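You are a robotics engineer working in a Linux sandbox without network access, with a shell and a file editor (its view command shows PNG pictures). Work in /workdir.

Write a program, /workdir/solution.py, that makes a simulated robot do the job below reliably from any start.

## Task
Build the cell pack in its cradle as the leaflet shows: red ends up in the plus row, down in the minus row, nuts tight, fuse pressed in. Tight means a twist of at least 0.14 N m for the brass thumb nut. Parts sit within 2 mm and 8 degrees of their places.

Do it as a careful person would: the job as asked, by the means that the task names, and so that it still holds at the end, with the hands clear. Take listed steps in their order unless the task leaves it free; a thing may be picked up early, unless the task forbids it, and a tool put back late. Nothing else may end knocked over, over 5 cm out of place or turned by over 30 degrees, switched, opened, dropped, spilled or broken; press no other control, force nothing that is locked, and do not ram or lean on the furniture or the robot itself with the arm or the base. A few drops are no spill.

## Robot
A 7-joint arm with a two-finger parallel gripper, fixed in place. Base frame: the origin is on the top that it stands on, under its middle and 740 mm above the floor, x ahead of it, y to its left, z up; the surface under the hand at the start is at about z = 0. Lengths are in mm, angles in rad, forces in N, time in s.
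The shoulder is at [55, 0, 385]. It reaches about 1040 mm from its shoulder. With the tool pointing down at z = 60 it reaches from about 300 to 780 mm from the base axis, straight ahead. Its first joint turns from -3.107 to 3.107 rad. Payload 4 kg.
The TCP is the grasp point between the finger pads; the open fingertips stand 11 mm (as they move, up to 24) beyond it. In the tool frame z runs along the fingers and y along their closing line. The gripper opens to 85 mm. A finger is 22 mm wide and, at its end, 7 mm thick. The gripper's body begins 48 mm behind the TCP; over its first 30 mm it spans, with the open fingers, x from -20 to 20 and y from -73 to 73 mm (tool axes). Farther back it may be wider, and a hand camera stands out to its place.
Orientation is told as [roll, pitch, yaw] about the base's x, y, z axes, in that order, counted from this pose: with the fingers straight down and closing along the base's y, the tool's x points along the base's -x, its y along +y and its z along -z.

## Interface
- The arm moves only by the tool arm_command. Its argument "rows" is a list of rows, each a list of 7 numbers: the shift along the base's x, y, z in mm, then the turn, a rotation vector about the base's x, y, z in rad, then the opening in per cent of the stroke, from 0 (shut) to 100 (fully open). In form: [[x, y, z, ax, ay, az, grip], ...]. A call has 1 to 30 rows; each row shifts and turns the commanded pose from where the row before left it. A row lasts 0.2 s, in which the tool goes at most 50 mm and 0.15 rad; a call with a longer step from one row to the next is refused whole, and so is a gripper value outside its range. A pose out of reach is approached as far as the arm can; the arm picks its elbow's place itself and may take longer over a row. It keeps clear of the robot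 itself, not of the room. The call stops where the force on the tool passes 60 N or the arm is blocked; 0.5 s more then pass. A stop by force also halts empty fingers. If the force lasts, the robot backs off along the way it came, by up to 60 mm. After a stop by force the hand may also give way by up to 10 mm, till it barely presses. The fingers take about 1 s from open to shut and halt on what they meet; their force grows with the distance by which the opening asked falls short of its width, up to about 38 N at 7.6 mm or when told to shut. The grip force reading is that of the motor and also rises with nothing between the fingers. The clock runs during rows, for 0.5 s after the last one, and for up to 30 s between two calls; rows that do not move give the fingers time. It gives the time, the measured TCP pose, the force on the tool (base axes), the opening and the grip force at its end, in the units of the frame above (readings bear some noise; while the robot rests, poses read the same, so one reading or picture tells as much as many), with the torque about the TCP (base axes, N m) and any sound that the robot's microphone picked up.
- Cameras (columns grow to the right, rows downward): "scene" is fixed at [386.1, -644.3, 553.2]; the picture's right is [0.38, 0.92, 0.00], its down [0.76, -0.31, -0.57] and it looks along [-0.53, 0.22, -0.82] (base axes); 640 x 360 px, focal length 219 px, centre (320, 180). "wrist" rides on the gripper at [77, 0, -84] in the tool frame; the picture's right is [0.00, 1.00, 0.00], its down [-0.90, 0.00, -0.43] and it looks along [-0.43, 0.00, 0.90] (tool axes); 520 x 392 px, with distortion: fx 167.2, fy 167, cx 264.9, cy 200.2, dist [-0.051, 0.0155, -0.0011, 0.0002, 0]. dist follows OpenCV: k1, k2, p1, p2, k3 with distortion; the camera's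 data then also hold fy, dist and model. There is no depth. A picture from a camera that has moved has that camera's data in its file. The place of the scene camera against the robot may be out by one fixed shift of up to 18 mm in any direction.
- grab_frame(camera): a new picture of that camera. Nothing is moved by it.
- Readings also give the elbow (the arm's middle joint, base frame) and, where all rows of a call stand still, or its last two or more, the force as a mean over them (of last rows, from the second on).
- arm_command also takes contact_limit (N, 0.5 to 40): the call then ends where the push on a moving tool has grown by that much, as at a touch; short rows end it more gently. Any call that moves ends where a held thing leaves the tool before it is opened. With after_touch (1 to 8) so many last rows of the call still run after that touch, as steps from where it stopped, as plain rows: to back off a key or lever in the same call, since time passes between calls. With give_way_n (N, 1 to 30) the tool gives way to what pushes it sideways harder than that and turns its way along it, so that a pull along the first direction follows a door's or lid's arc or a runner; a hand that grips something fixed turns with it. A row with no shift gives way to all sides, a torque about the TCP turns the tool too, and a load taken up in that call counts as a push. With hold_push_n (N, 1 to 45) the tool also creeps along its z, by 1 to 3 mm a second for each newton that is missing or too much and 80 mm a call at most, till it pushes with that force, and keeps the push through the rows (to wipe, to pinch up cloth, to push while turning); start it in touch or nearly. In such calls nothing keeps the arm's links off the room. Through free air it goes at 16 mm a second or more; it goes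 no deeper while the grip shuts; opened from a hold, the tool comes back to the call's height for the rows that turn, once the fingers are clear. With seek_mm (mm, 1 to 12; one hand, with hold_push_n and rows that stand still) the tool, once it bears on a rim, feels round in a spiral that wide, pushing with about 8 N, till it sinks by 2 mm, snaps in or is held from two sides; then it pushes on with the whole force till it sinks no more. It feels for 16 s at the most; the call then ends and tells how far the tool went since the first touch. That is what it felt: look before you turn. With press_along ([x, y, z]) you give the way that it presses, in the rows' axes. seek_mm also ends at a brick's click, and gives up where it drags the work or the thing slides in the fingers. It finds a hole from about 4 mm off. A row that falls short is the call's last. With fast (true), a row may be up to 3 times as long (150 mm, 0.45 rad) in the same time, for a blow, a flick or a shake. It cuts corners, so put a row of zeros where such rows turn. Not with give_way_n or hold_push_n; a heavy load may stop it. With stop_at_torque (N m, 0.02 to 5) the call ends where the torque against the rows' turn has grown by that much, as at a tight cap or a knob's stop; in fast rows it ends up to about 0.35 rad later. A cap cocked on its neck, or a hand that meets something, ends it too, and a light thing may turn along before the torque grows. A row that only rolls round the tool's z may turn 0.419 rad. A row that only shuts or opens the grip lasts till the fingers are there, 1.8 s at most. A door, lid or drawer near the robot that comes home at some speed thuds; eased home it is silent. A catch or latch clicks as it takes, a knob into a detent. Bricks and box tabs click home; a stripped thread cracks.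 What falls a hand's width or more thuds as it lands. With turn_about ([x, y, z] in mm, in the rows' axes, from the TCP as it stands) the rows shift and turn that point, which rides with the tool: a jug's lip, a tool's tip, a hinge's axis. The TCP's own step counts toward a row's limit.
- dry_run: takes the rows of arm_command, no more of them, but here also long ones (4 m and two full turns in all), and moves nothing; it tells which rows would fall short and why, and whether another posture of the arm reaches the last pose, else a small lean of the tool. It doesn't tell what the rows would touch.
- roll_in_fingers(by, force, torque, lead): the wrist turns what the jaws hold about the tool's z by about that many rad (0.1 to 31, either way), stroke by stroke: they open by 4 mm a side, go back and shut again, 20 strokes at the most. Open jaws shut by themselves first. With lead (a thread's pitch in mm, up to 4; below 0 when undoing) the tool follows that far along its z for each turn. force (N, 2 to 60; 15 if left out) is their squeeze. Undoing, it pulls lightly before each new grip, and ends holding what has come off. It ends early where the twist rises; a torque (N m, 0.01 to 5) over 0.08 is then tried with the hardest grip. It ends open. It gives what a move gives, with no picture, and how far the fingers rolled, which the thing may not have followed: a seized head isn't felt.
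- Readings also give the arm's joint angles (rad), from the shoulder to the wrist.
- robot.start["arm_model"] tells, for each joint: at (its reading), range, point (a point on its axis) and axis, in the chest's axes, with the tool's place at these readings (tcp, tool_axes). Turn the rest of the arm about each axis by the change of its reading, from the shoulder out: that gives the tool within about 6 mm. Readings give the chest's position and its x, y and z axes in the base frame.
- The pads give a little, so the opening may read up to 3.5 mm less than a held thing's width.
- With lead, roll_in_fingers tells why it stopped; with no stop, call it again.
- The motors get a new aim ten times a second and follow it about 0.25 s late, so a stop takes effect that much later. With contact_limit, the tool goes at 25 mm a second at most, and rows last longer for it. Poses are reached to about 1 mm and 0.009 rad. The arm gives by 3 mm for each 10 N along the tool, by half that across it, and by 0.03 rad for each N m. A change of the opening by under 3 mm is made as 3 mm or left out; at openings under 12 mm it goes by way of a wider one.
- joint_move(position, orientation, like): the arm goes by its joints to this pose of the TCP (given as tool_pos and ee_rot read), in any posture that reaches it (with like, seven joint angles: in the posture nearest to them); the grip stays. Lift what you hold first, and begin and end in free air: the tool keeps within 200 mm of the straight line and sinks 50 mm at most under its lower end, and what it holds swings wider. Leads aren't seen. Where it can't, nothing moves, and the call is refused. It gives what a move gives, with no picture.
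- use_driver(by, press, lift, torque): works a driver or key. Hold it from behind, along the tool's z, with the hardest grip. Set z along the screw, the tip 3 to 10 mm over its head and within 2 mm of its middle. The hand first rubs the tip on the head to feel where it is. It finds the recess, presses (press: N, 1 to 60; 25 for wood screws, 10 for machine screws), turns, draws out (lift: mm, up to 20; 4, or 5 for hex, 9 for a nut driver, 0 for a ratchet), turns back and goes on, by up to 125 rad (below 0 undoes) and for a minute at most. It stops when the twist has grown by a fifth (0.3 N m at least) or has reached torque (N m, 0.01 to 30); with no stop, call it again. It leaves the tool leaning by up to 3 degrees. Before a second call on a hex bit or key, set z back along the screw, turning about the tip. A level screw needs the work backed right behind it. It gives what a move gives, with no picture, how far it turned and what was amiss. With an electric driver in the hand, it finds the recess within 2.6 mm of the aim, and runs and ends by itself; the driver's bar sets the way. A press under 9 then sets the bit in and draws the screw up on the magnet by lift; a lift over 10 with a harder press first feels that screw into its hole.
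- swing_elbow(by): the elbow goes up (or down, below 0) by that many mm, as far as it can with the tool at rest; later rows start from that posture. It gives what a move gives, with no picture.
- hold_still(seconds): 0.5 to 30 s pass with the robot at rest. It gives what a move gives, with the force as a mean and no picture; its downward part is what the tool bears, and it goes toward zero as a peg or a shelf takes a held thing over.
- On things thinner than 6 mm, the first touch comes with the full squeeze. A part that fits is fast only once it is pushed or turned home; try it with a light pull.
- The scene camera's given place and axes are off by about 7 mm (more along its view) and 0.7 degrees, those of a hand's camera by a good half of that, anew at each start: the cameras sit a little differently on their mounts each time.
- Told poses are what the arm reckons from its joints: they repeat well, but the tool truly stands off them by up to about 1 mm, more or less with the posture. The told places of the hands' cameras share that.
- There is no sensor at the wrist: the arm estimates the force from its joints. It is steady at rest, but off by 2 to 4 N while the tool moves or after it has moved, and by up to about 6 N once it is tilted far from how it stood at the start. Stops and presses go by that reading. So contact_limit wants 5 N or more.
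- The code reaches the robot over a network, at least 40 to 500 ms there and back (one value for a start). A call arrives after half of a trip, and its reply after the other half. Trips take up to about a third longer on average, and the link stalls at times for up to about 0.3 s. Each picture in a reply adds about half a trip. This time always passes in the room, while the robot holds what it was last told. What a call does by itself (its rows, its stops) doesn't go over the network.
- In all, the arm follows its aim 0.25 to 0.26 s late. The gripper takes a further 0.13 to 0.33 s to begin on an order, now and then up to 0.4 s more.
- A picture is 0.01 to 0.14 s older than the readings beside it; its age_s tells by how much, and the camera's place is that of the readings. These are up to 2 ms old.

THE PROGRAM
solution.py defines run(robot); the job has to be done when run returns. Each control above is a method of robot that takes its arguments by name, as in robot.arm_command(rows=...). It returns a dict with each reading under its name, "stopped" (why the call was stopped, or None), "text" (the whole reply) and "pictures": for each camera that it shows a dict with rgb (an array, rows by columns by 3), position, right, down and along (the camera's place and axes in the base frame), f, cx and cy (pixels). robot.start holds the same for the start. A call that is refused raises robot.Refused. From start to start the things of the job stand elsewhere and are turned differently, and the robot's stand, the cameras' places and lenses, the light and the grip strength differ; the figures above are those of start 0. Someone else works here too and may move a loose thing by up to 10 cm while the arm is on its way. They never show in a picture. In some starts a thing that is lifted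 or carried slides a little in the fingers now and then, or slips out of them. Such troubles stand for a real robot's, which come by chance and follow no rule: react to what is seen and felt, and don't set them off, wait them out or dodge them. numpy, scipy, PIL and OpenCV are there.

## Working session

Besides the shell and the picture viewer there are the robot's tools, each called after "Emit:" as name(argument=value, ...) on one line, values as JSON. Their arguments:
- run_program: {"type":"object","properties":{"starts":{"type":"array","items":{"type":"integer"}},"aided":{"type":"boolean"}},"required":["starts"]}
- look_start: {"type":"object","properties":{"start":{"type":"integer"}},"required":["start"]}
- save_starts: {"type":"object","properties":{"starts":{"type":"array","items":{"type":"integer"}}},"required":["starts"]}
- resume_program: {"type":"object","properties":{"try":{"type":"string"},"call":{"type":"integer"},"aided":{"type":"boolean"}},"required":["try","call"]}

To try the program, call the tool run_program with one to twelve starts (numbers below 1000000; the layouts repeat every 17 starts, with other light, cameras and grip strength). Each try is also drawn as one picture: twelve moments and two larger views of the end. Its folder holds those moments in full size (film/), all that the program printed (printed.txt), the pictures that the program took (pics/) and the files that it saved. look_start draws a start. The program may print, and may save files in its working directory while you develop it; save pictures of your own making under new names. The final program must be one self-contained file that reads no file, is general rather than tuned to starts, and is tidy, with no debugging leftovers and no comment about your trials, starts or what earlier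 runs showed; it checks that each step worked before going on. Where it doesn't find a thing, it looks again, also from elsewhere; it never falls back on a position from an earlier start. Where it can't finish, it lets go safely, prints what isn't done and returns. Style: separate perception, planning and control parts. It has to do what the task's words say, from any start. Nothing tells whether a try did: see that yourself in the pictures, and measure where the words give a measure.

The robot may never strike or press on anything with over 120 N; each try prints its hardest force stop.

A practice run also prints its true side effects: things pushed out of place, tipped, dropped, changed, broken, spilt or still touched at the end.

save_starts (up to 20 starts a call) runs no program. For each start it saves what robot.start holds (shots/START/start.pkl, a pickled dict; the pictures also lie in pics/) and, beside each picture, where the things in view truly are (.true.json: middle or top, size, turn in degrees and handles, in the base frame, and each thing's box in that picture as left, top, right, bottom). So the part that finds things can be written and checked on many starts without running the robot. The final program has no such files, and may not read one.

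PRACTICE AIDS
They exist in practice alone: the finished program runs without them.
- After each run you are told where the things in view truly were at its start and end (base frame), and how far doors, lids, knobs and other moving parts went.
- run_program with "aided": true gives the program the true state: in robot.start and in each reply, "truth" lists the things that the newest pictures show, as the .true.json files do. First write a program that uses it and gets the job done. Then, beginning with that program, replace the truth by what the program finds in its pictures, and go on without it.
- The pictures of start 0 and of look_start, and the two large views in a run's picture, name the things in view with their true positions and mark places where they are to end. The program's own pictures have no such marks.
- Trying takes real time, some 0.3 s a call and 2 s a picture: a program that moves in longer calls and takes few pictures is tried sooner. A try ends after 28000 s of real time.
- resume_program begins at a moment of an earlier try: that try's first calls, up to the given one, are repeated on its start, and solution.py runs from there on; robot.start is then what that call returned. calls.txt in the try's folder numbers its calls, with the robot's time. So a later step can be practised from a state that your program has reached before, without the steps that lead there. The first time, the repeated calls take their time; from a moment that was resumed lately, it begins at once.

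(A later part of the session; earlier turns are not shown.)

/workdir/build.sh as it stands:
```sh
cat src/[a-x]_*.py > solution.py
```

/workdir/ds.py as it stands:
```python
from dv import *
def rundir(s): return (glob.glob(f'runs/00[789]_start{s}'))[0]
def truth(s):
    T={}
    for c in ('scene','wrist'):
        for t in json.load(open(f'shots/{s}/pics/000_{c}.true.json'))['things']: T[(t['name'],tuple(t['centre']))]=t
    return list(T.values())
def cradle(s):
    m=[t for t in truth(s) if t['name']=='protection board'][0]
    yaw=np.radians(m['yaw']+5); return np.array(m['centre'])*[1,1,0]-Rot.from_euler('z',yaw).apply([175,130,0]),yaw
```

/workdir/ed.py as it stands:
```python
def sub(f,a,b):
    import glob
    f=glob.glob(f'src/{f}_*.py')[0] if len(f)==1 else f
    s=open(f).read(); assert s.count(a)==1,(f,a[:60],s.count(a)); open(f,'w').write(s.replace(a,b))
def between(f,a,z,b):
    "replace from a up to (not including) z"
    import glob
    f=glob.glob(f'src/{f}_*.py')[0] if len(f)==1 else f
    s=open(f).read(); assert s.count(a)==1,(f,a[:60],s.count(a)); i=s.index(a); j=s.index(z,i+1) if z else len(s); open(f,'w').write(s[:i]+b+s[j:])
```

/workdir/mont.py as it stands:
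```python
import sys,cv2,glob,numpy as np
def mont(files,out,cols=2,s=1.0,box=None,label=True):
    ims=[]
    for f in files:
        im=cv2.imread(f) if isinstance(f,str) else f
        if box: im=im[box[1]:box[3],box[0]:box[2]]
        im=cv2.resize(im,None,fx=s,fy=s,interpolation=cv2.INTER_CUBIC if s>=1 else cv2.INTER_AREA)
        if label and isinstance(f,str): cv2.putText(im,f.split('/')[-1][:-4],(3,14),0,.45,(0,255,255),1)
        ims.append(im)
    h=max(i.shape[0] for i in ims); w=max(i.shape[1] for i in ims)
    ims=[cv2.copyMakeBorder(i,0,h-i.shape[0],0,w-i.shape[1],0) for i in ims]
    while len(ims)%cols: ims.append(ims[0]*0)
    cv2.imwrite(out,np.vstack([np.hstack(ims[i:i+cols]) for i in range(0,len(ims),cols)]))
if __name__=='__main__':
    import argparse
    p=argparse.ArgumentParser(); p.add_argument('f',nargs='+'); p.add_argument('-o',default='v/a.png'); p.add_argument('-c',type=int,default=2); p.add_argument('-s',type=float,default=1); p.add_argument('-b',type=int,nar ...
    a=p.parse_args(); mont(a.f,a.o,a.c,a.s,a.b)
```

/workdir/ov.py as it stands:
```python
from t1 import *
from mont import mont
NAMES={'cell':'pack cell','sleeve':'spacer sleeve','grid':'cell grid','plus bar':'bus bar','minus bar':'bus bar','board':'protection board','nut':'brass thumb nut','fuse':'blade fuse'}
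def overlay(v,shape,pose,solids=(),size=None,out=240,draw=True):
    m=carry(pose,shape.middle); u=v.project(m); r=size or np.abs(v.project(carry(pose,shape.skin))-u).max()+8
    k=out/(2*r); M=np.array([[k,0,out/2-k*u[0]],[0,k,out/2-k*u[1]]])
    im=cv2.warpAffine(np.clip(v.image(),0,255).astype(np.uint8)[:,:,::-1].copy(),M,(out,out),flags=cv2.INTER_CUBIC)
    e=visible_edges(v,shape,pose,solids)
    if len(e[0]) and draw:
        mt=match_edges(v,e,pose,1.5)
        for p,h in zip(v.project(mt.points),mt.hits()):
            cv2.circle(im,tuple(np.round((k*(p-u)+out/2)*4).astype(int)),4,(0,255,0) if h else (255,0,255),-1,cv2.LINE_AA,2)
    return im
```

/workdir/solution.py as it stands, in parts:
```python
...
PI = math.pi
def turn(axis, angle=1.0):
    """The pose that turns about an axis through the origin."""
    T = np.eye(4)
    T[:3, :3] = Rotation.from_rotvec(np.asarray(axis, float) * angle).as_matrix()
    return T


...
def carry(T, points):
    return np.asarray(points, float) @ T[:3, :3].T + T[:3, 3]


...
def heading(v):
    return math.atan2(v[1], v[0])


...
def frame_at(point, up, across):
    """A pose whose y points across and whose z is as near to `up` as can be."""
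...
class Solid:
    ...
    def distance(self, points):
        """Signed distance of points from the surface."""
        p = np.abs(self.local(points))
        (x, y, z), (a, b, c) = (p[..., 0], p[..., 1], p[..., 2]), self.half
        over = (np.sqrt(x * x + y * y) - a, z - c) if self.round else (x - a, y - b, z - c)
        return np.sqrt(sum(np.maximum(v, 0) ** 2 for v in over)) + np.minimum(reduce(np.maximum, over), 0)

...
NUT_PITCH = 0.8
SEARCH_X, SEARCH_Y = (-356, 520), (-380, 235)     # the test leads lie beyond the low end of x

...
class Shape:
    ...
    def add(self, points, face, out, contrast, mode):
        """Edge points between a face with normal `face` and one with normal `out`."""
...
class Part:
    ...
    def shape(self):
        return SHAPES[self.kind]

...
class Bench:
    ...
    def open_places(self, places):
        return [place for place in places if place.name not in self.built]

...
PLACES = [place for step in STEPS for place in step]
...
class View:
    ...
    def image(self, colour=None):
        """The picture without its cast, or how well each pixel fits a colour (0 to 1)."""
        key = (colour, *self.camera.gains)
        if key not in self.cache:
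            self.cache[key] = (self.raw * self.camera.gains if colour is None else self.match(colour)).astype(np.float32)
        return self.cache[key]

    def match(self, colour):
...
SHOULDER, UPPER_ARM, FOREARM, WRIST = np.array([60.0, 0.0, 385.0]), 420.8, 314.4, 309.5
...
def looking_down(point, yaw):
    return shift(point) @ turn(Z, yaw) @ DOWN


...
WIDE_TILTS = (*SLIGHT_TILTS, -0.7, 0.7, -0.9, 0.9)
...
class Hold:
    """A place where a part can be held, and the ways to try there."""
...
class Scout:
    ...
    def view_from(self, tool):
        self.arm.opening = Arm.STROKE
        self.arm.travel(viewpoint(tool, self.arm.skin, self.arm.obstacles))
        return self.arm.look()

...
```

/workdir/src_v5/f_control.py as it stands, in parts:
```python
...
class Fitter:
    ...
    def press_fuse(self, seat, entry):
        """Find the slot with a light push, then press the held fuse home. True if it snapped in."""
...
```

```bash
cd /workdir; cat src/f_control.py src/g_job.py
```

```text
# =============================================================================
# Control
# =============================================================================

class Trouble(Exception):
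    """A step didn't work out as planned."""


class Mishap(Trouble):
    """Trouble for which the plan is not to blame."""


class Arm:
    """The robot's controls, in terms of poses.

    The arm stops up to a millimetre off its commanded pose, now one way and now
    another. So moves start from `aim`, a running mean of where it stands.
    """
    STROKE = 85.0

    def __init__(self, robot):
        self.robot, self.camera = robot, Camera()
        self.opening = self.STROKE
        self.obstacles = ROBOT_BASE
        self.held = None        # the part in the fingers, with its pose in the tool frame
        self.held_gap = 0.0
        self.take(robot.start)

    def take(self, reply, commanded=None):
        self.fell_short = reply.get("out of reach, approached as far as the arm can")
        self.reply, self.stopped = reply, reply["stopped"] or self.fell_short
        self.pose = shift(reply["tool_pos"]) @ turn(Rotation.from_euler("xyz", reply["ee_rot"]).as_rotvec()) @ DOWN
        self.gap, self.joints = reply["finger_gap"], reply["joint angles"]
        if commanded is None or self.stopped or norm((commanded - self.pose)[:3, 3]) > 4:
            self.aim, self.readings = self.pose, 1
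        else:
            self.readings = min(self.readings + 1, 4)
            self.aim = line(commanded, self.pose)(1 / self.readings)

    def call(self, control, commanded=None, **arguments):
        try:
            self.take(control(**arguments), commanded)
        except self.robot.Refused as refusal:
            raise Trouble(f"a move was refused ({refusal})") from refusal
        if self.held and (self.gap < self.held_gap - 3.5 or "left the tool" in (self.stopped or "")):
            kind, self.held = self.held.kind, None
            raise Mishap(f"the {kind} slipped out of the fingers")

    @property
    def height(self):
        return self.pose[2, 3]

    @property
    def skin(self):
        """Points on the hand and on what it holds, in the tool frame."""
        skins = [hand_skin(round(gap)) for gap in (self.gap, max(self.gap, self.opening))]
        return np.vstack(skins + ([self.held.skin] if self.held else []))

    def look(self):
        picture = self.robot.grab_frame(camera="wrist")["pictures"]["wrist"]
        return View(picture, self.camera, self.pose, self.gap)

    def follow(self, poses, still=0, **options):
        """Go through poses and then stand still for some rows. False if the arm was stopped."""
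        poses = [line(a, b)(n / count) for a, b in itertools.pairwise([self.aim, *poses])
                 for count in [math.floor(stride(a, b, 49.0, 0.147)) + 1] for n in range(1, count + 1)]
        poses += [poses[-1] if poses else self.aim] * still
        grip = 100 * self.opening / self.STROKE
        yields = "hold_push_n" in options
        for first in range(0, len(poses), 30):
            batch = poses[first:first + 30]
            rows = [np.r_[(b - a)[:3, 3], rotation_between(a, b), grip].round(5).tolist()
                    for a, b in itertools.pairwise([self.aim, *batch])]
            self.call(self.robot.arm_command, None if yields else batch[-1], rows=rows, **options)
            if self.stopped:
                return False
        return True

    def go(self, goal, mm=15.0, **options):
        return self.follow(through([self.aim, goal], mm), **options)

    def lower(self, height, mm, force):
        """Go straight down to a height of the TCP. False if the tool met something first."""
        return self.go(shift((height - self.aim[2, 3]) * Z) @ self.aim, mm, contact_limit=force)

    def press(self, force, rows, **options):
        self.follow([], still=rows, hold_push_n=force, press_along=[0, 0, -1], **options)

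    def rise(self, level=CRUISE):
        corners = [self.aim, *way_out(self.aim, self.gap)]
        self.follow(through([*corners, raised(corners[-1], self.skin, level)], 20.0))

    def travel(self, goal):
        """Go up, across and down to a pose."""
        corners = [self.aim, *way_out(self.aim, self.gap)]
        *early, last = legs(through(corners, 8.0) + route(corners[-1], self.joints, goal, self.skin, self.obstacles))
        for leg in early:
            if not self.follow(leg):
                break
            self.raise_elbow()
        else:
            self.follow(last, still=1)
        if self.fell_short or not self.stopped and abs(self.joints[6] - easiest_posture(goal)[5]) > 2:
            self.unwind(goal)
        if self.stopped:
            raise Trouble(f"the arm was stopped on its way ({self.stopped})")
        if norm((goal - self.pose)[:3, 3]) > 4:
            self.go(goal)

    def unwind(self, goal):
        """Go to a pose by the joints, high above the bench, so that the wrist gets the posture that was planned."""
        note("unwind", arm=self)
        self.raise_elbow()
        self.follow(through([self.aim, raised(self.aim, self.skin), aloft(self.aim, self.skin)], 25.0))
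        if carry(self.pose, self.skin)[:, 2].min() < 300:
            raise Trouble("the arm can't get to its next pose")
        over, home = aloft(goal, self.skin), raised(goal, self.skin)
        angles = Rotation.from_matrix((over @ inv(DOWN))[:3, :3]).as_euler("xyz")
        self.call(self.robot.joint_move, position=over[:3, 3].tolist(), orientation=angles.tolist(),
                  like=joints_towards(over, home).tolist())
        note("jointmove", arm=self, goal=over)
        if not self.stopped:
            self.follow(through([self.aim, home, goal], 25.0), still=1)

    def raise_elbow(self):
        """Bring the elbow back up, as far as it goes: it strays sideways as the hand turns."""
        drop = elbow_drop(self.pose, self.reply["elbow"])
        if drop > 25:
            self.call(self.robot.swing_elbow, self.aim, by=min(drop, 400))
            note(f"elbow {drop:.0f} -> {elbow_drop(self.pose, self.reply['elbow']):.0f} {self.joints}", arm=self, goal=self.aim)

    def set_opening(self, opening):
        self.opening = min(opening, self.STROKE)
        self.follow([], still=2)

    def grasp(self, part, hold):
        """Shut the fingers on a part; they bring it to their middle."""
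        self.set_opening(0)
        if not max(hold.width - hold.slack, 1) < self.gap < hold.width + 2:
            raise Trouble(f"the fingers didn't get the {part.kind}")
        pose = inv(self.pose) @ part.pose
        self.held = Part(part.kind, shift(-carry(pose, part.shape.middle)[1] * Y) @ pose)
        self.held_gap = self.gap

    def release(self):
        self.held = None
        self.set_opening(self.gap + RELEASE + 1)
        self.rise()


class Scout:
    """Takes the hand camera about to find things and to check them."""
    # Viewpoints over the bench: x, y, z and the heading in which the camera looks.
    FIRST_ROUND = ([(x, 30, 190, -PI / 2) for x in (-230, -70, 90, 250)]
                   + [(x, 20, 190, PI / 2) for x in (250, 90, -70, -230)])
    SECOND_ROUND = ([(x, 110, 190, 0.0) for x in (-300, -110, 80, 270)]
                    + [(x, -140, 190, PI) for x in (360, 170, -20, -210)])

    def __init__(self, arm):
        self.arm, self.bench, self.phantoms = arm, None, []

    def view_from(self, tool):
        self.arm.opening = Arm.STROKE
        self.arm.travel(viewpoint(tool, self.arm.skin, self.arm.obstacles))
        return self.arm.look()

    def views_from(self, points):
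        return [self.view_from(self.bench.pose @ looking_down(point[:3], point[3])) for point in points]

    def views_round(self, point):
        """Pictures of a point from three sides, as near as is safe."""
        twists = sorted((-1.7, 0.0, 1.7), reverse=self.arm.joints[6] > 0)
        return [self.view_from(looking_down(point * (1, 1, 0), heading(point - SHOULDER) + PI + twist)) for twist in twists]

    def find_bench(self):
        """Find the cradle, fit the camera to its marks and list the parts."""
        ahead = 0.6 * heading(wrist_offset(self.arm.pose))
        for yaw, azimuth in itertools.product((PI, 2.0), (ahead, 0.7, -1.1, 0.0, 1.5, -1.9)):
            view = self.view_from(turn(Z, azimuth) @ looking_down((440, 0, 330), yaw))
            balance_colours(self.arm.camera, [view])
            pose = locate_cradle(view)
            if pose is not None:
                pose = locate_cradle(self.view_from(pose @ looking_down((0, 0, 200), -PI / 2)), 0.1)
            views = pose is not None and self.calibration_views(pose)
            if views:
                self.list_parts(views)
                return self.bench
        raise Trouble("the cradle is nowhere to be seen")

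    def calibration_views(self, pose):
        """Views of a bench that lies about at a pose; None unless the camera could be fitted to them."""
        camera, self.bench = self.arm.camera, Bench(pose)
        self.arm.obstacles = self.bench.fixtures()
        views = self.views_from([(55, 0, 135, -PI / 2), (-55, 0, 135, -PI / 2), *self.FIRST_ROUND,
                                 (-55, 0, 135, PI / 2), (55, 0, 135, PI / 2)])
        balance_colours(camera, views, self.bench)
        centre_mount(camera, views[0], views[-2], self.bench)
        if calibrate(camera, views, self.bench) > 0.45:
            return views
        camera.mount_error = np.eye(4)
        return None

    def list_parts(self, views, expected=(), thorough=False):
        """Note where the loose parts lie, with more views if some are missing or doubtful."""
        bench = self.bench
        wanted = Counter(place.kind for place in bench.open_places(PLACES))
        bench.loose = [] if thorough else find_parts(views, bench, wanted, expected, self.phantoms)
        if sum(part.score > 0.55 for part in bench.loose) < wanted.total():
            views = views + self.views_from(self.SECOND_ROUND)
            bench.loose = find_parts(views, bench, wanted, expected, self.phantoms)

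    def survey(self, places, thorough):
        """List the parts anew; some may be in the given places."""
        expected = [Part(place.kind, shift(height * Z) @ place.targets(self.bench)[0])
                    for place in places for height in (0, min(place.entry / 2, 6))]
        self.list_parts(self.views_from(self.FIRST_ROUND), expected, thorough)

    def inspect(self, part):
        """Measure a part closely."""
        views = self.views_round(part.middle)
        seen = search(views, part, self.bench)
        note("inspect", part=part, seen=seen, views=views)
        if seen.score < 0.5:
            self.phantoms.append(part)
            raise Mishap(f"the {part.kind} isn't where it was")
        part.pose, part.score = levelled(seen, self.bench).pose, seen.score

    def hover(self, part, grip):
        """Bring the hand over a grip and make sure that the part is still there."""
        arm, planned = self.arm, part.middle
        arm.opening = grip.opening
        arm.raise_elbow()
        arm.travel(grip.way[-1])
        view = arm.look()
        seen = search([view], part, self.bench, (3, 3, 0.1, 0.002, 0.002, 0.05))
        note("hover", part=part, seen=seen, views=[view])
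        if seen.score < 0.4 or norm(seen.middle - planned) > 2.5:
            self.inspect(part)
            if norm(part.middle - planned) > 2.5:
                raise Mishap(f"the {part.kind} isn't where it was")
            arm.opening = grip.opening
            arm.travel(grip.way[-1])

    def shows_in_place(self, part, place):
        """Does a part that was just let go sit in its place? If one picture leaves doubt, three more decide."""
        def shown_by(views, spread):
            seen = measure(views, part, self.bench, spread)
            note("after", part=part, seen=seen, views=views)
            return seen.score > 0.45 and place.holds(seen, self.bench)
        return (shown_by([self.arm.look()], (1, 1, 0.5, 0.01, 0.01, 0.02))
                or shown_by(self.views_round(part.middle), (2, 2, 2, 0.03, 0.03, 0.03)))


class Fitter:
    """What the hand does with a part."""
    NUT_TORQUE = 0.3        # N m; the least that counts as tight is 0.14

    def __init__(self, arm, bench):
        self.arm, self.bench = arm, bench
        self.origin = None      # the pose from which the held part was taken

    def carry_out(self, transfer):
        """Take the part under the hand, bring it to its place and let go of it."""
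        place, threaded = transfer.place, transfer.place.threads(transfer.part, self.bench)
        if not transfer.grip.opening:
            self.drag(transfer.grip.tool, transfer.release)
            return
        self.pick(transfer.part, transfer.grip)
        if place.name is None:
            self.set_down(transfer.target)
            return
        way = {"nut": self.start_nut, "fuse": self.press_fuse}.get(place.kind, self.insert)
        if not threaded and not any(way(self.line_up(transfer.target, place.entry), place.entry) for _ in range(3)):
            raise Trouble(f"the {place.name} doesn't go in")
        if place.kind == "nut":
            self.tighten(place)
        self.arm.release()

    def pick(self, part, grip):
        arm = self.arm
        tool, *corners = grip.way[:-1]
        arm.follow(through([arm.aim, *corners[::-1]], 10.0) + through([corners[0], tool], 4.0), contact_limit=9)
        if norm((tool - arm.pose)[:3, 3]) > (2 if arm.stopped else 4):
            raise Trouble(f"the fingers didn't get down to the {part.kind}")
        arm.grasp(part, grip.hold)
        note("shut", arm=arm, goal=tool)
        self.bench.loose.remove(part)
        self.origin = part.pose

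    def drag(self, start, end):
        """Bear lightly on what lies under the fingertips at one pose, and draw it along to another."""
        arm = self.arm
        arm.go(shift(10 * Z) @ start, 6.0, contact_limit=6)
        if not arm.stopped:
            arm.lower(start[2, 3] - 8, 2.0, 6)
        note("dragtouch", arm=arm, goal=start)
        arm.go(end @ inv(start) @ arm.aim, 3.0, hold_push_n=8, press_along=[0, 0, -1])
        note("dragged", arm=arm, goal=end)
        arm.rise()

    def line_up(self, target, entry):
        """Bring the held part just over what it goes into. Returns the height of the TCP at its seat."""
        arm = self.arm
        arm.travel(raised(target @ inv(arm.held.pose), arm.skin, ROD_TOP + 8))
        view = arm.look()
        before = arm.held  # dev
        arm.held = measure_held(view, arm.held, self.bench)
        offset = seat_shift(view, self.bench, target[:3, 3], Part(arm.held.kind, view.tool @ arm.held.pose))
        tool = shift(offset) @ target @ inv(arm.held.pose)
        note("hand", view=view, before=before, held=arm.held, offset=offset, tool=tool)
        arm.go(shift((entry + 8) * Z) @ tool)
        arm.go(shift((entry + 3) * Z) @ tool, 3.0, contact_limit=12)
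        return tool[2, 3]

    def insert(self, seat, entry):
        """Lower the held part, feeling round where it bears on a rim. True if it came to its seat."""
        arm = self.arm
        if arm.lower(seat + max(entry - 12, -3), 1.5, 12) and arm.height > seat + 1.5:
            arm.lower(seat - 3, 3.0, 12)
        note("touch", arm=arm)
        seated = arm.height < seat + 1.5
        for feeling in ({"give_way_n": 3}, {"seek_mm": 2.5}, {"give_way_n": 3}):
            if not seated:
                arm.press(12, 5, **feeling)
                note(f"press {feeling}", arm=arm)
                if arm.height > seat + 1.5:
                    arm.lower(seat - 3, 3.0, 8)
                    note("down", arm=arm)
                seated = arm.height < seat + min(entry / 2, 4)
        return seated

    def start_nut(self, seat, entry):
        """Set the held nut on its rod. True if the rod went into its bore."""
        arm = self.arm
        arm.lower(seat, 1.0, 6)
        note("touch", arm=arm)
        if arm.height > seat + entry - 2.5:
            arm.press(8, 3, seek_mm=2.5)
            note("seek", arm=arm)
        return arm.height < seat + entry - 2.5

    def tighten(self, place):
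        """Turn the held nut down its rod till it is tight."""
        arm = self.arm
        centre, seat = carry(arm.pose, arm.held.middle), carry(place.targets(self.bench)[0], arm.held.shape.middle)
        grip, lowest = np.array([*centre[:2], arm.height]), arm.height - (centre - seat)[2] - 1
        arm.held = None
        for _ in range(8):
            arm.call(arm.robot.roll_in_fingers, by=8, force=15, torque=self.NUT_TORQUE, lead=NUT_PITCH)
            arm.opening = arm.gap
            note("roll", arm=arm)
            if twist_reached(arm.stopped, self.NUT_TORQUE) > 0.2:
                return
            if arm.stopped:
                break
            grip[2] = max(grip[2] - NUT_PITCH * arm.reply["fingers rolled"] / (2 * PI), lowest)
            arm.go(looking_down(grip, heading(-arm.pose[:3, 0])))
        raise Trouble(f"the {place.name} didn't come tight ({arm.stopped})")

    def press_fuse(self, seat, entry):
        """Find the slot with a light push, then press the held fuse home. True if it snapped in."""
        arm = self.arm
        arm.lower(seat, 1.0, 7)
        note("touch", arm=arm)
        if arm.height < seat + 2.5:     # the blades met neither the holder nor its springs
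            return False
        arm.press(6, 6)
        note("press6", arm=arm)
        rim = arm.height
        arm.press(15, 8)
        note("press15", arm=arm)
        if arm.height > rim - 0.7:
            arm.press(15, 3, seek_mm=2.5)
            note("seek", arm=arm)
        for force in (28, 40):
            if arm.height < rim - 0.7 and "snap" not in arm.reply.get("heard", ""):
                arm.press(force, 10)
                note(f"press{force}", arm=arm)
        return "snap" in arm.reply.get("heard", "")

    def set_down(self, target):
        """Lower the held part to a pose, or till it meets something, and let go."""
        seat = self.line_up(target, 6)
        for _ in range(2):
            if self.arm.height > seat + 1:
                self.arm.lower(seat - 3, 1.5, 7)
                note("set down", arm=self.arm)
        self.arm.release()

    def let_go(self):
        """Free the hand safely: a held part goes back to where it was, or else straight down."""
        arm = self.arm
        with contextlib.suppress(Trouble):
            if arm.held:
                self.set_down(self.origin)
        with contextlib.suppress(Mishap):
            if arm.held and not arm.lower(0, 4.0, 8) and arm.fell_short:
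                raise Trouble(f"the {arm.held.kind} can't be set down")
        arm.release()


def twist_reached(reason, asked):
    """The twist in N m that the reason for the end of a roll tells of."""
    told = re.search(r"at about ([\d.]+) N m", reason or "")
    return float(told[1]) if told else asked * ("torque asked for" in (reason or ""))


# =============================================================================
# The job
# =============================================================================

class Job:
    PATIENCE = 14       # attempts that are made for any one place

    def __init__(self, arm, scout, bench):
        self.scout, self.bench = scout, bench
        self.planner, self.fitter = Planner(bench), Fitter(arm, bench)

    @property
    def places(self):
        """The places that are still open in the first unfinished step of the leaflet."""
        return next(filter(None, map(self.bench.open_places, STEPS)), [])

    def build(self):
        attempts, unsure = Counter(), False
        while self.places:
            done = len(self.bench.built)
            attempts[done] += 1
            if attempts[done] > self.PATIENCE:
                raise Trouble(f"no way was found to bring the {self.places[0].kind} to its place")
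            try:
                if unsure:
                    self.fitter.let_go()
                    self.take_stock(thorough=attempts[done] > 3)
                if self.places:
                    note("checkpoint", job=self, name=self.places[0].name)
                    self.move(self.choose(self.places))
                unsure = False
            except Trouble as trouble:
                note("trouble", trouble=trouble, arm=self.scout.arm)
                print(f"Looking again: {trouble}.")
                unsure = True

    def choose(self, places):
        """The next transfer: straight to a place if that can be done, else to a stopover."""
        groups = parts_for(places, self.bench)
        for place, part in itertools.product(places, self.bench.loose):
            if place.threads(part, self.bench):
                places, groups = [place], [[part]]
        for parts in groups:
            for part in parts:
                if not (part.kind in ROUND_KINDS and is_upright(part.pose, 0.02) and part.score > 0.55):
                    self.scout.inspect(part)
            transfer = self.planner.next_transfer(parts, places)
            if transfer:
                return transfer
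        raise Trouble(f"no {places[0].kind} is seen where the fingers can get at it")

    def move(self, transfer):
        """Carry a transfer out and check what came of it."""
        bench, place, part = self.bench, transfer.place, Part(transfer.part.kind, transfer.target)
        note("plan", transfer=transfer)
        try:
            self.scout.hover(transfer.part, transfer.grip)
            self.fitter.carry_out(transfer)
        except Trouble as trouble:
            if not isinstance(trouble, Mishap):
                self.planner.failed.append(transfer.grip.tool)
            raise
        if transfer.outcome is not None:
            bench.loose.append(Part(part.kind, transfer.outcome))
        elif place.name is None:
            self.planner.failed.append(transfer.grip.tool)      # should it not have helped, another way comes next
            self.take_stock()
        elif self.scout.shows_in_place(part, place):
            bench.built[place.name] = part
        else:
            self.take_stock()
            strays = sum(other.kind == part.kind for other in bench.loose)
            if place.name not in bench.built and strays < sum(other.kind == part.kind for other in bench.open_places(PLACES)):
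                print(f"The {place.name} was felt to go in and lies nowhere else, but it doesn't show clearly.")
                bench.built[place.name] = part

    def take_stock(self, thorough=False):
        """See where the parts are now; one that sits in its place counts as built in, but for a nut."""
        bench, places = self.bench, self.places
        uncovered = [place for place in PLACES if place.kind.endswith("bar") and "board" not in bench.built]
        bars = {place: bench.built.pop(place.name) for place in uncovered if place.name in bench.built}
        self.scout.survey([*bars, *places], thorough)
        for place, bar in bars.items():     # a bar may have been knocked off its pins, or just be hidden
            bench.loose = [part for part in bench.loose if part.kind != bar.kind or part.score > 0.6]
            if not any(part.kind == bar.kind for part in bench.loose):
                bench.built[place.name] = bar
        for place, part in itertools.product([*bars, *places], list(bench.loose)):
            if place.name not in bench.built and part.kind != "nut" and part.score > 0.5 and place.holds(part, bench):
                bench.loose.remove(part)
                bench.built[place.name] = part


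def run(robot):
    arm = Arm(robot)
    scout, job = Scout(arm), None
    try:
        job = Job(arm, scout, scout.find_bench())
        job.build()
        print("The cell pack is built.")
    except Trouble as trouble:
        missing = job.bench.open_places(PLACES) if job else PLACES
        print(f"Stopped: {trouble}. Not done: {', '.join(place.name for place in missing)}.")
    with contextlib.suppress(Trouble):
        if arm.held:
            job.fitter.let_go()
        arm.set_opening(arm.gap + RELEASE)
        arm.rise(200)
```

```bash
cd /workdir; cat src/y_dev.py; ls -la --time-style=full-iso runs/027_start12 | head -30; ls -la --time-style=full-iso runs/027_start12/pics | sed -n '4,8p;$p'
```

```text
# ---- dev only ----
import pickle, base64
_N = [0]; _CALLS = [0]; _STATE = None; _STOP = None
def _f(v, d=1): return '[' + ' '.join(f'{x:.{d}f}' for x in np.ravel(v)) + ']'
def _log(*a):
    with open('log.txt', 'a') as f: print(*a, file=f)
def _overlay(tag, v, items, solids=(), out=360):
    sh, pose = items[0]
    u = v.project(carry(pose, sh.middle)); r = max(np.abs(v.project(carry(pose, sh.skin)) - u).max() + 10, 30)
    k = out / (2 * r); M = np.array([[k, 0, out / 2 - k * u[0]], [0, k, out / 2 - k * u[1]]])
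    im = cv2.warpAffine(np.clip(v.image(), 0, 255).astype(np.uint8)[:, :, ::-1].copy(), M, (out, out), flags=cv2.INTER_CUBIC)
    for sh, pose in items:
        e = visible_edges(v, sh, pose, solids)
        if len(e[0]):
            mt = match_edges(v, e, pose, 1.5)
            for p, h in zip(v.project(mt.points), mt.hits()):
                cv2.circle(im, tuple(np.round((k * (p - u) + out / 2) * 4).astype(int)), 4, (0, 255, 0) if h else (255, 0, 255), -1, cv2.LINE_AA, 2)
    cv2.imwrite(f'ov{v.number:04d}_{tag}.png', im)
def _delta(A, B, about, axes=np.eye(3)):
    return _f((carry(B, about) - carry(A, about)) @ axes, 1) + _f(rotation_between(A, B) @ axes * 1000, 0)
_SKIP = ('mean force', 'stopped', 'text', 'clock', 'tool_pos', 'ee_rot', 'contact_force', 'wrist_torque', 'finger_gap', 'grip_force', 'joint angles', 'elbow', 'chest position', 'chest axes', 'truth', 'pictures', "joints allow a turn about the tool's z of")
def _say(a):
    r = a.reply
    return ' '.join(map(str, [(a.stopped or '').replace('the force on the tool changed by as much as was asked', 'CONTACT|').split('|')[0][:200].replace('stopped in ', ''), 'F' + _f(r['contact_force']), 'Tz', r['wrist_torque'][2], 'gap', a.gap, 't', r['clock'], '#%d' % _CALLS[0],
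            {k: v for k, v in r.items() if k not in _SKIP and not k.startswith('stopped')} or '']))
_GOAL = [np.eye(4)]; _TRUTH = [None]
def _truth(v, p):
    T = [t for t in v.truth or [] if p.kind.split()[-1] in t['name'].split()[-1]]
    if T:
        t = min(T, key=lambda t: norm(t['centre'] - p.middle)); d = t['centre'] - p.middle
        _log('   true - believed', _f(d), 'in tool', _f(d @ v.tool[:3, :3]), 'tilt', t['tilt'], 'vs %.0f' % np.degrees(angle_between(p.pose[:3, 2], Z)))
def note(tag, **k):
    g = k.get
    if tag == 'checkpoint':
        j = g('job'); a = j.scout.arm
        st = dict(pose=j.bench.pose, loose=[(p.kind, p.pose, p.score) for p in j.bench.loose], built={n: (p.kind, p.pose) for n, p in j.bench.built.items()}, mount=a.camera.mount_error, gains=a.camera.gains, opening=a.opening, call=_CALLS[0], name=g('name'), failed=j.planner.failed)
        with open('states.pkl', 'ab') as f: pickle.dump(st, f)
        if _STOP and g('name').startswith(_STOP): raise SystemExit
    elif tag == 'plan':
        t = g('transfer')
        _log('\nPLAN', t.place.name or 'STAGE ' + t.part.kind, _f(t.part.middle), 'cost %.2f' % t.cost, 'tilt %.2f %.2f' % (angle_between(t.grip.tool[:3, 2], -Z), angle_between(t.release[:3, 2], -Z)),
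             'twist %.2f %.2f' % (easiest_posture(t.grip.tool)[5], easiest_posture(t.release)[5]), '#%d' % _CALLS[0])
    elif tag in ('hover', 'after', 'inspect'):
        p, s = g('part'), g('seen')
        _log(tag + ('3' if tag == 'after' and len(g('views')) > 1 else ''), 'score %.2f' % s.score, _delta(p.pose, s.pose, p.shape.middle))
        if tag != 'after': _truth(g('views')[-1], s)
        for v in g('views'): _overlay(tag, v, [(s.shape, s.pose)])
    elif tag == 'hand':
        v = g('view'); h = g('held'); _GOAL[0] = g('tool')
        _log(tag, 'share %.2f' % h.score, _delta(g('before').pose, h.pose, h.shape.middle), 'seat', _f(g('offset')[:2]), '#%d' % _CALLS[0])
        _truth(v, Part(h.kind, v.tool @ g('before').pose))
        _overlay(tag, v, [(h.shape, v.tool @ h.pose)])
    elif tag == 'slide':
        _log('slide %.2f -> %.2f drop %.1f' % (g('share'), g('slid'), g('drop')))
    elif tag == 'trouble':
        _log('TROUBLE', g('trouble'), _f(g('arm').pose[:3, 3]), _say(g('arm')))
    elif tag == 'candidates':
        with open('cands.pkl', 'ab') as f: pickle.dump((_CALLS[0], [(p.kind, p.pose, p.score) for p in g('parts')]), f)
    elif g('arm') is not None:
        _log(tag, _delta(g('goal') if g('goal') is not None else _GOAL[0], g('arm').pose, 0 * Z), _say(g('arm')))
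    else:
        _log(tag, k)
class _Counting:
    def __init__(self, robot): self._r = robot
    def __getattr__(self, n):
        x = getattr(self._r, n)
        if n in ('start', 'Refused'): return x
        def call(**k):
            r = x(**k); _CALLS[0] += 1; _TRUTH[0] = r.get('truth')
            if n != 'grab_frame':
                with open('replies.txt', 'a') as f: print(_CALLS[0], n, {a: (b if a != 'rows' else len(b)) for a, b in k.items()}, {a: b for a, b in r.items() if a not in ('text', 'truth', 'pictures', 'chest axes', 'chest position')}, file=f)
                for key in r:
                    if 'sound' in key or 'heard' in key: _log('  SOUND', r[key], '#%d' % _CALLS[0])
            return r
        return call
_look = Arm.look
def _lk(self):
    v = _look(self); v.number = _CALLS[0]; v.truth = _TRUTH[0]
    with open('views.pkl', 'ab') as f: pickle.dump((v.number, v.told, v.tool, v.gap, v.truth), f)
    return v
Arm.look = _lk
_lp = Scout.list_parts
def _lparts(self, *a):
    _lp(self, *a)
    _log('LIST #%d t' % _CALLS[0], self.arm.reply['clock'], ' '.join('%s%s%d' % (p.kind[:2], _f(p.middle, 0), p.score * 100) for p in self.bench.loose))
Scout.list_parts = _lparts
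_run = run
def run(robot):
    robot = _Counting(robot)
    if _STATE:
        st = pickle.loads(base64.b64decode(_STATE)); _CALLS[0] = st['call']
        def restore(self):
            self.bench = Bench(st['pose'], [Part(*p) for p in st['loose']], {n: Part(*p) for n, p in st['built'].items()})
            self.arm.camera.mount_error, self.arm.camera.gains, self.arm.opening = st['mount'], st['gains'], st['opening']
            self.arm.obstacles = self.bench.fixtures()
            return self.bench
        Scout.find_bench = restore
        if 'tool_pos' not in robot.start:
            robot._r.start.update(robot._r.hold_still(seconds=0.5)); _CALLS[0] += 1
    try: _run(robot)
    except SystemExit: pass
total 15968
drwxr-xr-x  4 agent agent    4096 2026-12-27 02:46:59.596659801 +0000 .
drwxr-xr-x 66 agent agent    4096 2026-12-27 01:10:38.252448498 +0000 ..
-rw-r--r--  1 agent agent   33065 1970-01-01 00:00:00.000000000 +0000 calls.txt
-rw-r--r--  1 agent agent   50760 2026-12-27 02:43:02.344651130 +0000 cands.pkl
drwxr-xr-x  2 agent agent    4096 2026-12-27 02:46:59.536659799 +0000 film
-rw-r--r--  1 agent agent 1419803 1970-01-01 00:00:00.000000000 +0000 film.png
-rw-r--r--  1 agent agent   18190 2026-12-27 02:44:39.212654670 +0000 log.txt
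-rw-r--r--  1 agent agent  144331 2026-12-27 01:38:10.012988029 +0000 ov0465_inspect.png
-rw-r--r--  1 agent agent  151271 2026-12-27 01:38:10.024508868 +0000 ov0467_inspect.png
-rw-r--r--  1 agent agent  146865 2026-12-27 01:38:10.032508869 +0000 ov0469_inspect.png
-rw-r--r--  1 agent agent  154408 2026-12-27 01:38:20.408509248 +0000 ov0471_hover.png
-rw-r--r--  1 agent agent  120481 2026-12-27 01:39:42.546071164 +0000 ov0494_inspect.png
-rw-r--r--  1 agent agent  135201 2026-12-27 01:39:42.556512250 +0000 ov0496_inspect.png
-rw-r--r--  1 agent agent  125193 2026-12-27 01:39:42.564512251 +0000 ov0498_inspect.png
-rw-r--r--  1 agent agent  138125 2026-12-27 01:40:07.385543093 +0000 ov0501_hover.png
-rw-r--r--  1 agent agent  119393 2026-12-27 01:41:17.818411695 +0000 ov0523_inspect.png
-rw-r--r--  1 agent agent  144322 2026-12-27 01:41:17.828515733 +0000 ov0525_inspect.png
-rw-r--r--  1 agent agent  126940 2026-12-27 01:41:17.836515733 +0000 ov0527_inspect.png
-rw-r--r--  1 agent agent  140181 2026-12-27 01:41:30.908516211 +0000 ov0530_hover.png
-rw-r--r--  1 agent agent  121537 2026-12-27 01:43:13.505441610 +0000 ov0569_inspect.png
-rw-r--r--  1 agent agent  143010 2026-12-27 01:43:13.516519961 +0000 ov0571_inspect.png
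-rw-r--r--  1 agent agent  125785 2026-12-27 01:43:13.524519961 +0000 ov0573_inspect.png
-rw-r--r--  1 agent agent  140384 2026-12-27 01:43:22.528520290 +0000 ov0576_hover.png
-rw-r--r--  1 agent agent  123840 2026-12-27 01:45:05.196524043 +0000 ov0615_inspect.png
-rw-r--r--  1 agent agent  144261 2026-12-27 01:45:05.205795552 +0000 ov0617_inspect.png
-rw-r--r--  1 agent agent  128097 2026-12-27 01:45:05.216571491 +0000 ov0619_inspect.png
-rw-r--r--  1 agent agent  121069 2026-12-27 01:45:16.541728826 +0000 ov0624_hover.png
-rw-r--r--  1 agent agent  131537 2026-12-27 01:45:50.104525684 +0000 ov0633_hand.png
-rw-r--r--  1 agent agent  147055 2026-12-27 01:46:24.241609421 +0000 ov0643_inspect.png
-rw-r--r-- 1 agent agent    273 1970-01-01 00:00:00.000000000 +0000 1000_wrist.json
-rw-r--r-- 1 agent agent 234603 1970-01-01 00:00:00.000000000 +0000 1000_wrist.png
-rw-r--r-- 1 agent agent    274 1970-01-01 00:00:00.000000000 +0000 1002_wrist.json
-rw-r--r-- 1 agent agent 235632 1970-01-01 00:00:00.000000000 +0000 1002_wrist.png
-rw-r--r-- 1 agent agent    273 1970-01-01 00:00:00.000000000 +0000 1004_wrist.json
-rw-r--r-- 1 agent agent 243058 1970-01-01 00:00:00.000000000 +0000 998_wrist.png
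```

```bash
cd /workdir; ps aux --sort=-%cpu | head -5 | cut -c1-160; uptime; sed -n '470,476p' runs/027_start12/calls.txt | cut -c1-300; ls runs/027_start12 | grep -v '^ov'; python -m pyflakes --version; python -m pycodestyle --version; python --version; cat src/[a-x]_*.py | grep -v 'note(' | awk 'length>120 {print FNR": "length": "$0}'
```

```text
USER       PID %CPU %MEM    VSZ   RSS TTY      STAT START   TIME COMMAND
root         1  0.2  0.3  66096 13996 ?        S<Ll Dec26   2:33 /process_api --firecracker-init --addr 0.0.0.0:2024 --max-ws-buffer-size 32768 --block-local-co
root      7968  0.1  0.0      0     0 ?        I    02:39   0:01 [kdamond.0]
root      7425  0.0  0.0      0     0 ?        I    00:37   0:00 [kworker/1:2-cgroup_pidlist_destroy]
 02:56:27 up 17:32,  0 users,  load average: 0.00, 0.00, 0.00
470 926.1 s arm_command
471 926.2 s grab_frame
472 931.5 s arm_command
473 933.6 s arm_command
474 937.1 s arm_command
475 938.5 s arm_command
476 940.0 s arm_command
calls.txt
cands.pkl
film
film.png
log.txt
pics
printed.txt
replies.txt
solution.py
states.pkl
views.pkl
Python 3.13.15
664: 121:             self.cache[key] = (self.raw * self.camera.gains if colour is None else self.match(colour)).astype(np.float32)
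1409: 122:         by_post = [Hold(top @ turn(Z, n * PI / 6), 11.6, (11, 7), (0, -5, 5), WIDE_TILTS, penalty=2) for n in range(1, 6)]
1423: 124:     by_edges = Hold(frame_at(carry(part.pose, height * Z), z, y), width, depths, (0, -20, 20, -40, 40, -58, 58), WIDE_TILTS)
1431: 124:     by_kind = {"fuse": fuse_holds, "grid": plate_holds, "board": plate_holds, "plus bar": bar_holds, "minus bar": bar_holds}
1592: 125:         room = np.min([solid.distance(points + height * Z) for solid in things for height in (4, 70)], 0) - part.shape.radius
1841: 124:         return [self.view_from(looking_down(point * (1, 1, 0), heading(point - SHOULDER) + PI + twist)) for twist in twists]
2126: 126:             if place.name not in bench.built and strays < sum(other.kind == part.kind for other in bench.open_places(PLACES)):
python3.13: No module named pyflakes
python3.13: No module named pycodestyle
```

```bash
cd /workdir; cat > x5.py <<'EOF'
from ed import *
sub('c', '''            self.cache[key] = (self.raw * self.camera.gains if colour is None else self.match(colour)).astype(np.float32)
''', '''            image = self.raw * self.camera.gains if colour is None else self.match(colour)
            self.cache[key] = image.astype(np.float32)
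''')
sub('e', '''        by_post = [Hold(top @ turn(Z, n * PI / 6), 11.6, (11, 7), (0, -5, 5), WIDE_TILTS, penalty=2) for n in range(1, 6)]
''', '''        by_post = [Hold(top @ turn(Z, n * PI / 6), 11.6, (11, 7), (0, -5, 5), WIDE_TILTS, penalty=2)
                   for n in range(1, 6)]
''')
sub('e', '''    by_edges = Hold(frame_at(carry(part.pose, height * Z), z, y), width, depths, (0, -20, 20, -40, 40, -58, 58), WIDE_TILTS)
''', '''    top = frame_at(carry(part.pose, height * Z), z, y)
    by_edges = Hold(top, width, depths, (0, -20, 20, -40, 40, -58, 58), WIDE_TILTS)
''')
sub('e', '''    by_kind = {"fuse": fuse_holds, "grid": plate_holds, "board": plate_holds, "plus bar": bar_holds, "minus bar": bar_holds}
''', '''    by_kind = {"fuse": fuse_holds, "grid": plate_holds, "board": plate_holds,
               "plus bar": bar_holds, "minus bar": bar_holds}
''')
sub('e', '''        room = np.min([solid.distance(points + height * Z) for solid in things for height in (4, 70)], 0) - part.shape.radius
''', '''        nearest = np.min([solid.distance(points + height * Z) for solid in things for height in (4, 70)], 0)
        room = nearest - part.shape.radius
''')
sub('f', '''        return [self.view_from(looking_down(point * (1, 1, 0), heading(point - SHOULDER) + PI + twist)) for twist in twists]
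''', '''        inward = heading(point - SHOULDER) + PI
        return [self.view_from(looking_down(point * (1, 1, 0), inward + twist)) for twist in twists]
''')
sub('g', '''            strays = sum(other.kind == part.kind for other in bench.loose)
            if place.name not in bench.built and strays < sum(other.kind == part.kind for other in bench.open_places(PLACES)):
''', '''            seen, wanted = (sum(other.kind == part.kind for other in things)
                            for things in (bench.loose, bench.open_places(PLACES)))
            if place.name not in bench.built and seen < wanted:
''')
sub('b', '# the test leads lie beyond the low end of x', '# cables lie beyond the low end of x')
EOF
python x5.py
cat > tidy.py <<'EOF'
import glob, re, ast, collections
text = ''.join(open(f).read() for f in sorted(glob.glob('src/[a-x]_*.py')))
lines = [l for l in text.splitlines() if not re.match(r'\s*note\(', l) and not l.endswith('# dev')]
text = '\n'.join(lines).rstrip() + '\n'
open('solution.py', 'w').write(text)
tree = ast.parse(text)
print(len(lines), 'lines; long:', [i + 1 for i, l in enumerate(lines) if len(l) > 120], 'trailing:', [i + 1 for i, l in enumerate(lines) if l != l.rstrip()])
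loads = collections.Counter([n.id for n in ast.walk(tree) if isinstance(n, ast.Name) and isinstance(n.ctx, ast.Load)] + [n.attr for n in ast.walk(tree) if isinstance(n, ast.Attribute) and isinstance(n.ctx, ast.Load)])
defs = set()
for n in ast.walk(tree):
    if isinstance(n, (ast.FunctionDef, ast.ClassDef)): defs.add(n.name)
    elif isinstance(n, ast.Name) and isinstance(n.ctx, ast.Store): defs.add(n.id)
    elif isinstance(n, ast.Attribute) and isinstance(n.ctx, ast.Store): defs.add(n.attr)
    elif isinstance(n, ast.alias): defs.add(n.asname or n.name)
    elif isinstance(n, ast.arg): defs.add(n.arg)
print('never read:', sorted(d for d in defs if not loads[d] and not d.startswith('_')))
import builtins
print('undefined:', sorted({n.id for n in ast.walk(tree) if isinstance(n, ast.Name)} - defs - set(dir(builtins)) - {h.name for h in ast.walk(tree) if isinstance(h, ast.ExceptHandler)}))
for f in ast.walk(tree):
    if isinstance(f, ast.FunctionDef):
        st = {n.id for n in ast.walk(f) if isinstance(n, ast.Name) and isinstance(n.ctx, ast.Store)} | {a.arg for a in f.args.args}
        ld = {n.id for n in ast.walk(f) if isinstance(n, ast.Name) and isinstance(n.ctx, ast.Load)}
        if st - ld - {'_', 'self'}: print('unused in', f.name, st - ld - {'_', 'self'})
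EOF
echo 'python tidy.py' > build.sh; sh build.sh; grep -n -B3 -A1 '^# ====' solution.py | grep -n -E '^[0-9]+-' | head -30; grep -n -B3 '^# ----' solution.py | head -40
```

```text
2166 lines; long: [] trailing: []
never read: ['run']
undefined: []
unused in press_fuse {'entry'}
1:16-import numpy as np
2:17-from scipy.spatial.transform import Rotation
3:18-
5:20-# Geometry
7:22-
9:197-    return min([enough, *clearances(points, solids, enough)])
10:198-
11:199-
13:201-# Models of the things
15:203-# The bench frame lies on the table under the middle of the cradle: x runs along
17:581-PLACES = [place for step in STEPS for place in step]
18:582-
19:583-
21:585-# Perception
23:587-
25:1139-                found.append(levelled(part, bare))
26:1140-    return found
27:1141-
29:1143-# Planning
31:1145-
33:1674-    ready = [part for part in parts if part.pose[2, 2] * places[0].pose[2, 2] > 0.75]
34:1675-    lying = [part for part in parts if abs(part.pose[2, 2]) <= 0.75]
35:1676-    return groups + ([ready, lying] if len(ready) + len(fallen) >= len(places) else [lying, ready or parts])
37:1678-# Control
39:1680-
41:2059-    return float(told[1]) if told else asked * ("torque asked for" in (reason or ""))
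42:2060-
43:2061-
45:2063-# The job
47:2065-
702-    camera.gains = BOARD_RGB / (np.median(colours / level, 0) * np.median(level))
703-
704-
705:# ---- fitting the edges of a shape to pictures -------------------------------
--
800-    return math.exp(np.average(np.log(shares), weights=weights)) if shares else 0.0
801-
802-
803:# ---- the cradle and the camera's mount --------------------------------------
--
886-    return np.mean(hits) if hits else 0.0
887-
888-
889:# ---- finding the loose parts ------------------------------------------------
--
1149-RELEASE = 5.0           # how far the fingers open to let go
1150-
1151-
1152:# ---- the arm's reach and its ways -------------------------------------------
--
1323-    return tool
1324-
1325-
1326:# ---- grips ------------------------------------------------------------------
--
1499-    return cost
1500-
1501-
1502:# ---- transfers --------------------------------------------------------------
```

```bash
cd /workdir; cat t3.py; cat tplan.py; grep -n "note" t1.py ds.py ov.py 2>/dev/null | head
```

```text
from ov import *
import pickle
from multiprocessing import Pool
def one(s):
    cam,vs,b=quick(s); t=time.time(); W=Counter(p.kind for p in PLACES); found=[]
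    globals()['note']=lambda *a,**k:None
    parts=find_parts(vs[2:],b,W); old=[Part(*p) for p in pickle.load(open(f'v/parts{s}.pkl','rb'))]
    out=[]
    for k in W:
        out.append(k[:2]+':'+','.join('%d%s'%(p.score*100,'' if min(norm(p.middle-q.middle) for q in old if q.kind==k)<2.5 else '?') for p in parts if p.kind==k)+('!!' if sum(p.kind==k for p in parts)<W[k] else ''))
    return '%d %s %.0fs'%(s,' '.join(out),time.time()-t)
if __name__=='__main__':
    cv2.setNumThreads(1)
    with Pool(2) as P:
        for r in P.imap(one,list(map(int,sys.argv[1:])) or range(17)): print(r)
from ov import *
import pickle
def note(*a,**k): pass
def simulate(b,verbose=False):
    P=Planner(b); out=[]
    for places in STEPS:
        places=list(places); n=0
        while places:
            tr=None; n+=1
            for parts in parts_for(places,b):
                tr=P.next_transfer(parts,places)
                if tr: break
            if not tr or n>8:
                out.append(places[0].kind+':NONE'); pl=places.pop(0); b.built[pl.name]=Part(pl.kind,pl.targets(b)[0]); b.loose.remove([p for p in b.loose if p.kind==pl.kind][0]); continue
            b.loose.remove(tr.part); a=np.degrees([angle_between(tr.grip.tool[:3,2],-Z),angle_between(tr.release[:3,2],-Z)])
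            out.append(('' if tr.place.name else 'STAGE-')+tr.part.kind[0]+'%.1f'%tr.cost+('(%d/%d)'%tuple(a.round()) if a.max()>3 else ''))
            if tr.place.name: b.built[tr.place.name]=Part(tr.part.kind,tr.target); places.remove(tr.place)
            else: b.loose.append(Part(tr.part.kind,tr.target if tr.outcome is None else tr.outcome))
    return out
if __name__=='__main__':
  for s in map(int,sys.argv[1:]):
    cam,vs,b=quick(s); b.loose=[levelled(Part(*p),b) for p in pickle.load(open(f'v/parts{s}.pkl','rb'))]
    t=time.time(); out=simulate(b)
    print(s,' '.join(out),'%.0fs'%(time.time()-t),flush=True)
t1.py:4:def note(*a,**k): pass
```

```bash
cd /workdir; python - <<'EOF'
from ed import *
sub('f', 'def press_fuse(self, seat, entry):', 'def press_fuse(self, seat, _entry):')
s=open('tidy.py').read().replace("text = ''.join(open(f).read() for f","text = '\\n\\n\\n'.join(open(f).read().strip('\\n') for f")
open('tidy.py','w').write(s)
EOF
sh build.sh; head -5 t1.py ov.py; timeout 400 python t3.py
```

```text
2169 lines; long: [] trailing: []
never read: ['run']
undefined: []
unused in press_fuse {'_entry'}
==> t1.py <==
import sys,time,importlib
from ds import *
for _f in sorted(glob.glob('src/[a-x]_*.py')): exec(compile(open(_f).read(),_f,'exec'))
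def note(*a,**k): pass
NOM=CAMERA_IN_TOOL@turn(Z,PI/2)

==> ov.py <==
from t1 import *
from mont import mont
NAMES={'cell':'pack cell','sleeve':'spacer sleeve','grid':'cell grid','plus bar':'bus bar','minus bar':'bus bar','board':'protection board','nut':'brass thumb nut','fuse':'blade fuse'}
def overlay(v,shape,pose,solids=(),size=None,out=240,draw=True):
    m=carry(pose,shape.middle); u=v.project(m); r=size or np.abs(v.project(carry(pose,shape.skin))-u).max()+8
0 ce:90,88,87,84,83,80,80,80 sl:85,83 gr:92 pl:69 mi:76 bo:92 nu:93,80 fu:89? 13s
1 ce:87,87,86,83,80,80,73,65 sl:83,83 gr:90 pl:75 mi:61 bo:91 nu:86,86 fu:72? 21s
2 ce:90,89,88,88,86,86,84,79 sl:89,86 gr:94 pl:71 mi:78 bo:93 nu:89,88 fu:85? 10s
3 ce:87,85,84,80,79,77,75,73 sl:80,79 gr:94 pl:68 mi:81 bo:92 nu:89,87 fu:81 9s
4 ce:90,89,85,85,84,84,82,79 sl:84,83 gr:94 pl:79 mi:81 bo:92 nu:92,90 fu:91 9s
5 ce:94,92,90,89,89,88,88,87 sl:90,90 gr:93 pl:78 mi:74 bo:93 nu:92,90 fu:89 8s
6 ce:88,86,85,84,82,80,79,75 sl:85,75 gr:94 pl:71 mi:74 bo:90 nu:85,81 fu:89 8s
7 ce:94,92,91,90,89,87,86,86 sl:86,83 gr:94 pl:75 mi:82 bo:94 nu:93,90 fu:91 8s
8 ce:92,91,88,88,86,85,85,83 sl:81,76 gr:93 pl:74 mi:81 bo:92 nu:91,88 fu:88 8s
9 ce:89,88,87,87,86,84,83,82 sl:83,80 gr:91 pl:66 mi:72 bo:92 nu:84,76 fu:88 9s
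10 ce:92,91,90,89,88,88,83,83 sl:89,83 gr:93 pl:74 mi:79 bo:93 nu:90,89 fu:87? 9s
11 ce:88,88,86,85,85,84,77,76 sl:82,77 gr:94 pl:70 mi:77 bo:92 nu:90,80 fu:85 8s
12 ce:91,88,87,87,86,85,83,80 sl:86,79 gr:93 pl:78 mi:83 bo:92 nu:89,87 fu:86 8s
13 ce:85,85,85,84,84,82,80,79 sl:83,76 gr:93 pl:72 mi:75 bo:91 nu:90,74 fu:80 9s
14 ce:91,87,85,85,82,82,81,74 sl:84,83 gr:89 pl:74 mi:80 bo:91 nu:87,86 fu:87 9s
15 ce:92,91,90,90,88,87,84,71 sl:91,87 gr:94 pl:74 mi:83 bo:94 nu:91,91 fu:81? 8s
16 ce:90,89,88,87,83,83,83,82 sl:88,61 gr:94 pl:72 mi:78 bo:90 nu:88,77 fu:91? 9s
```

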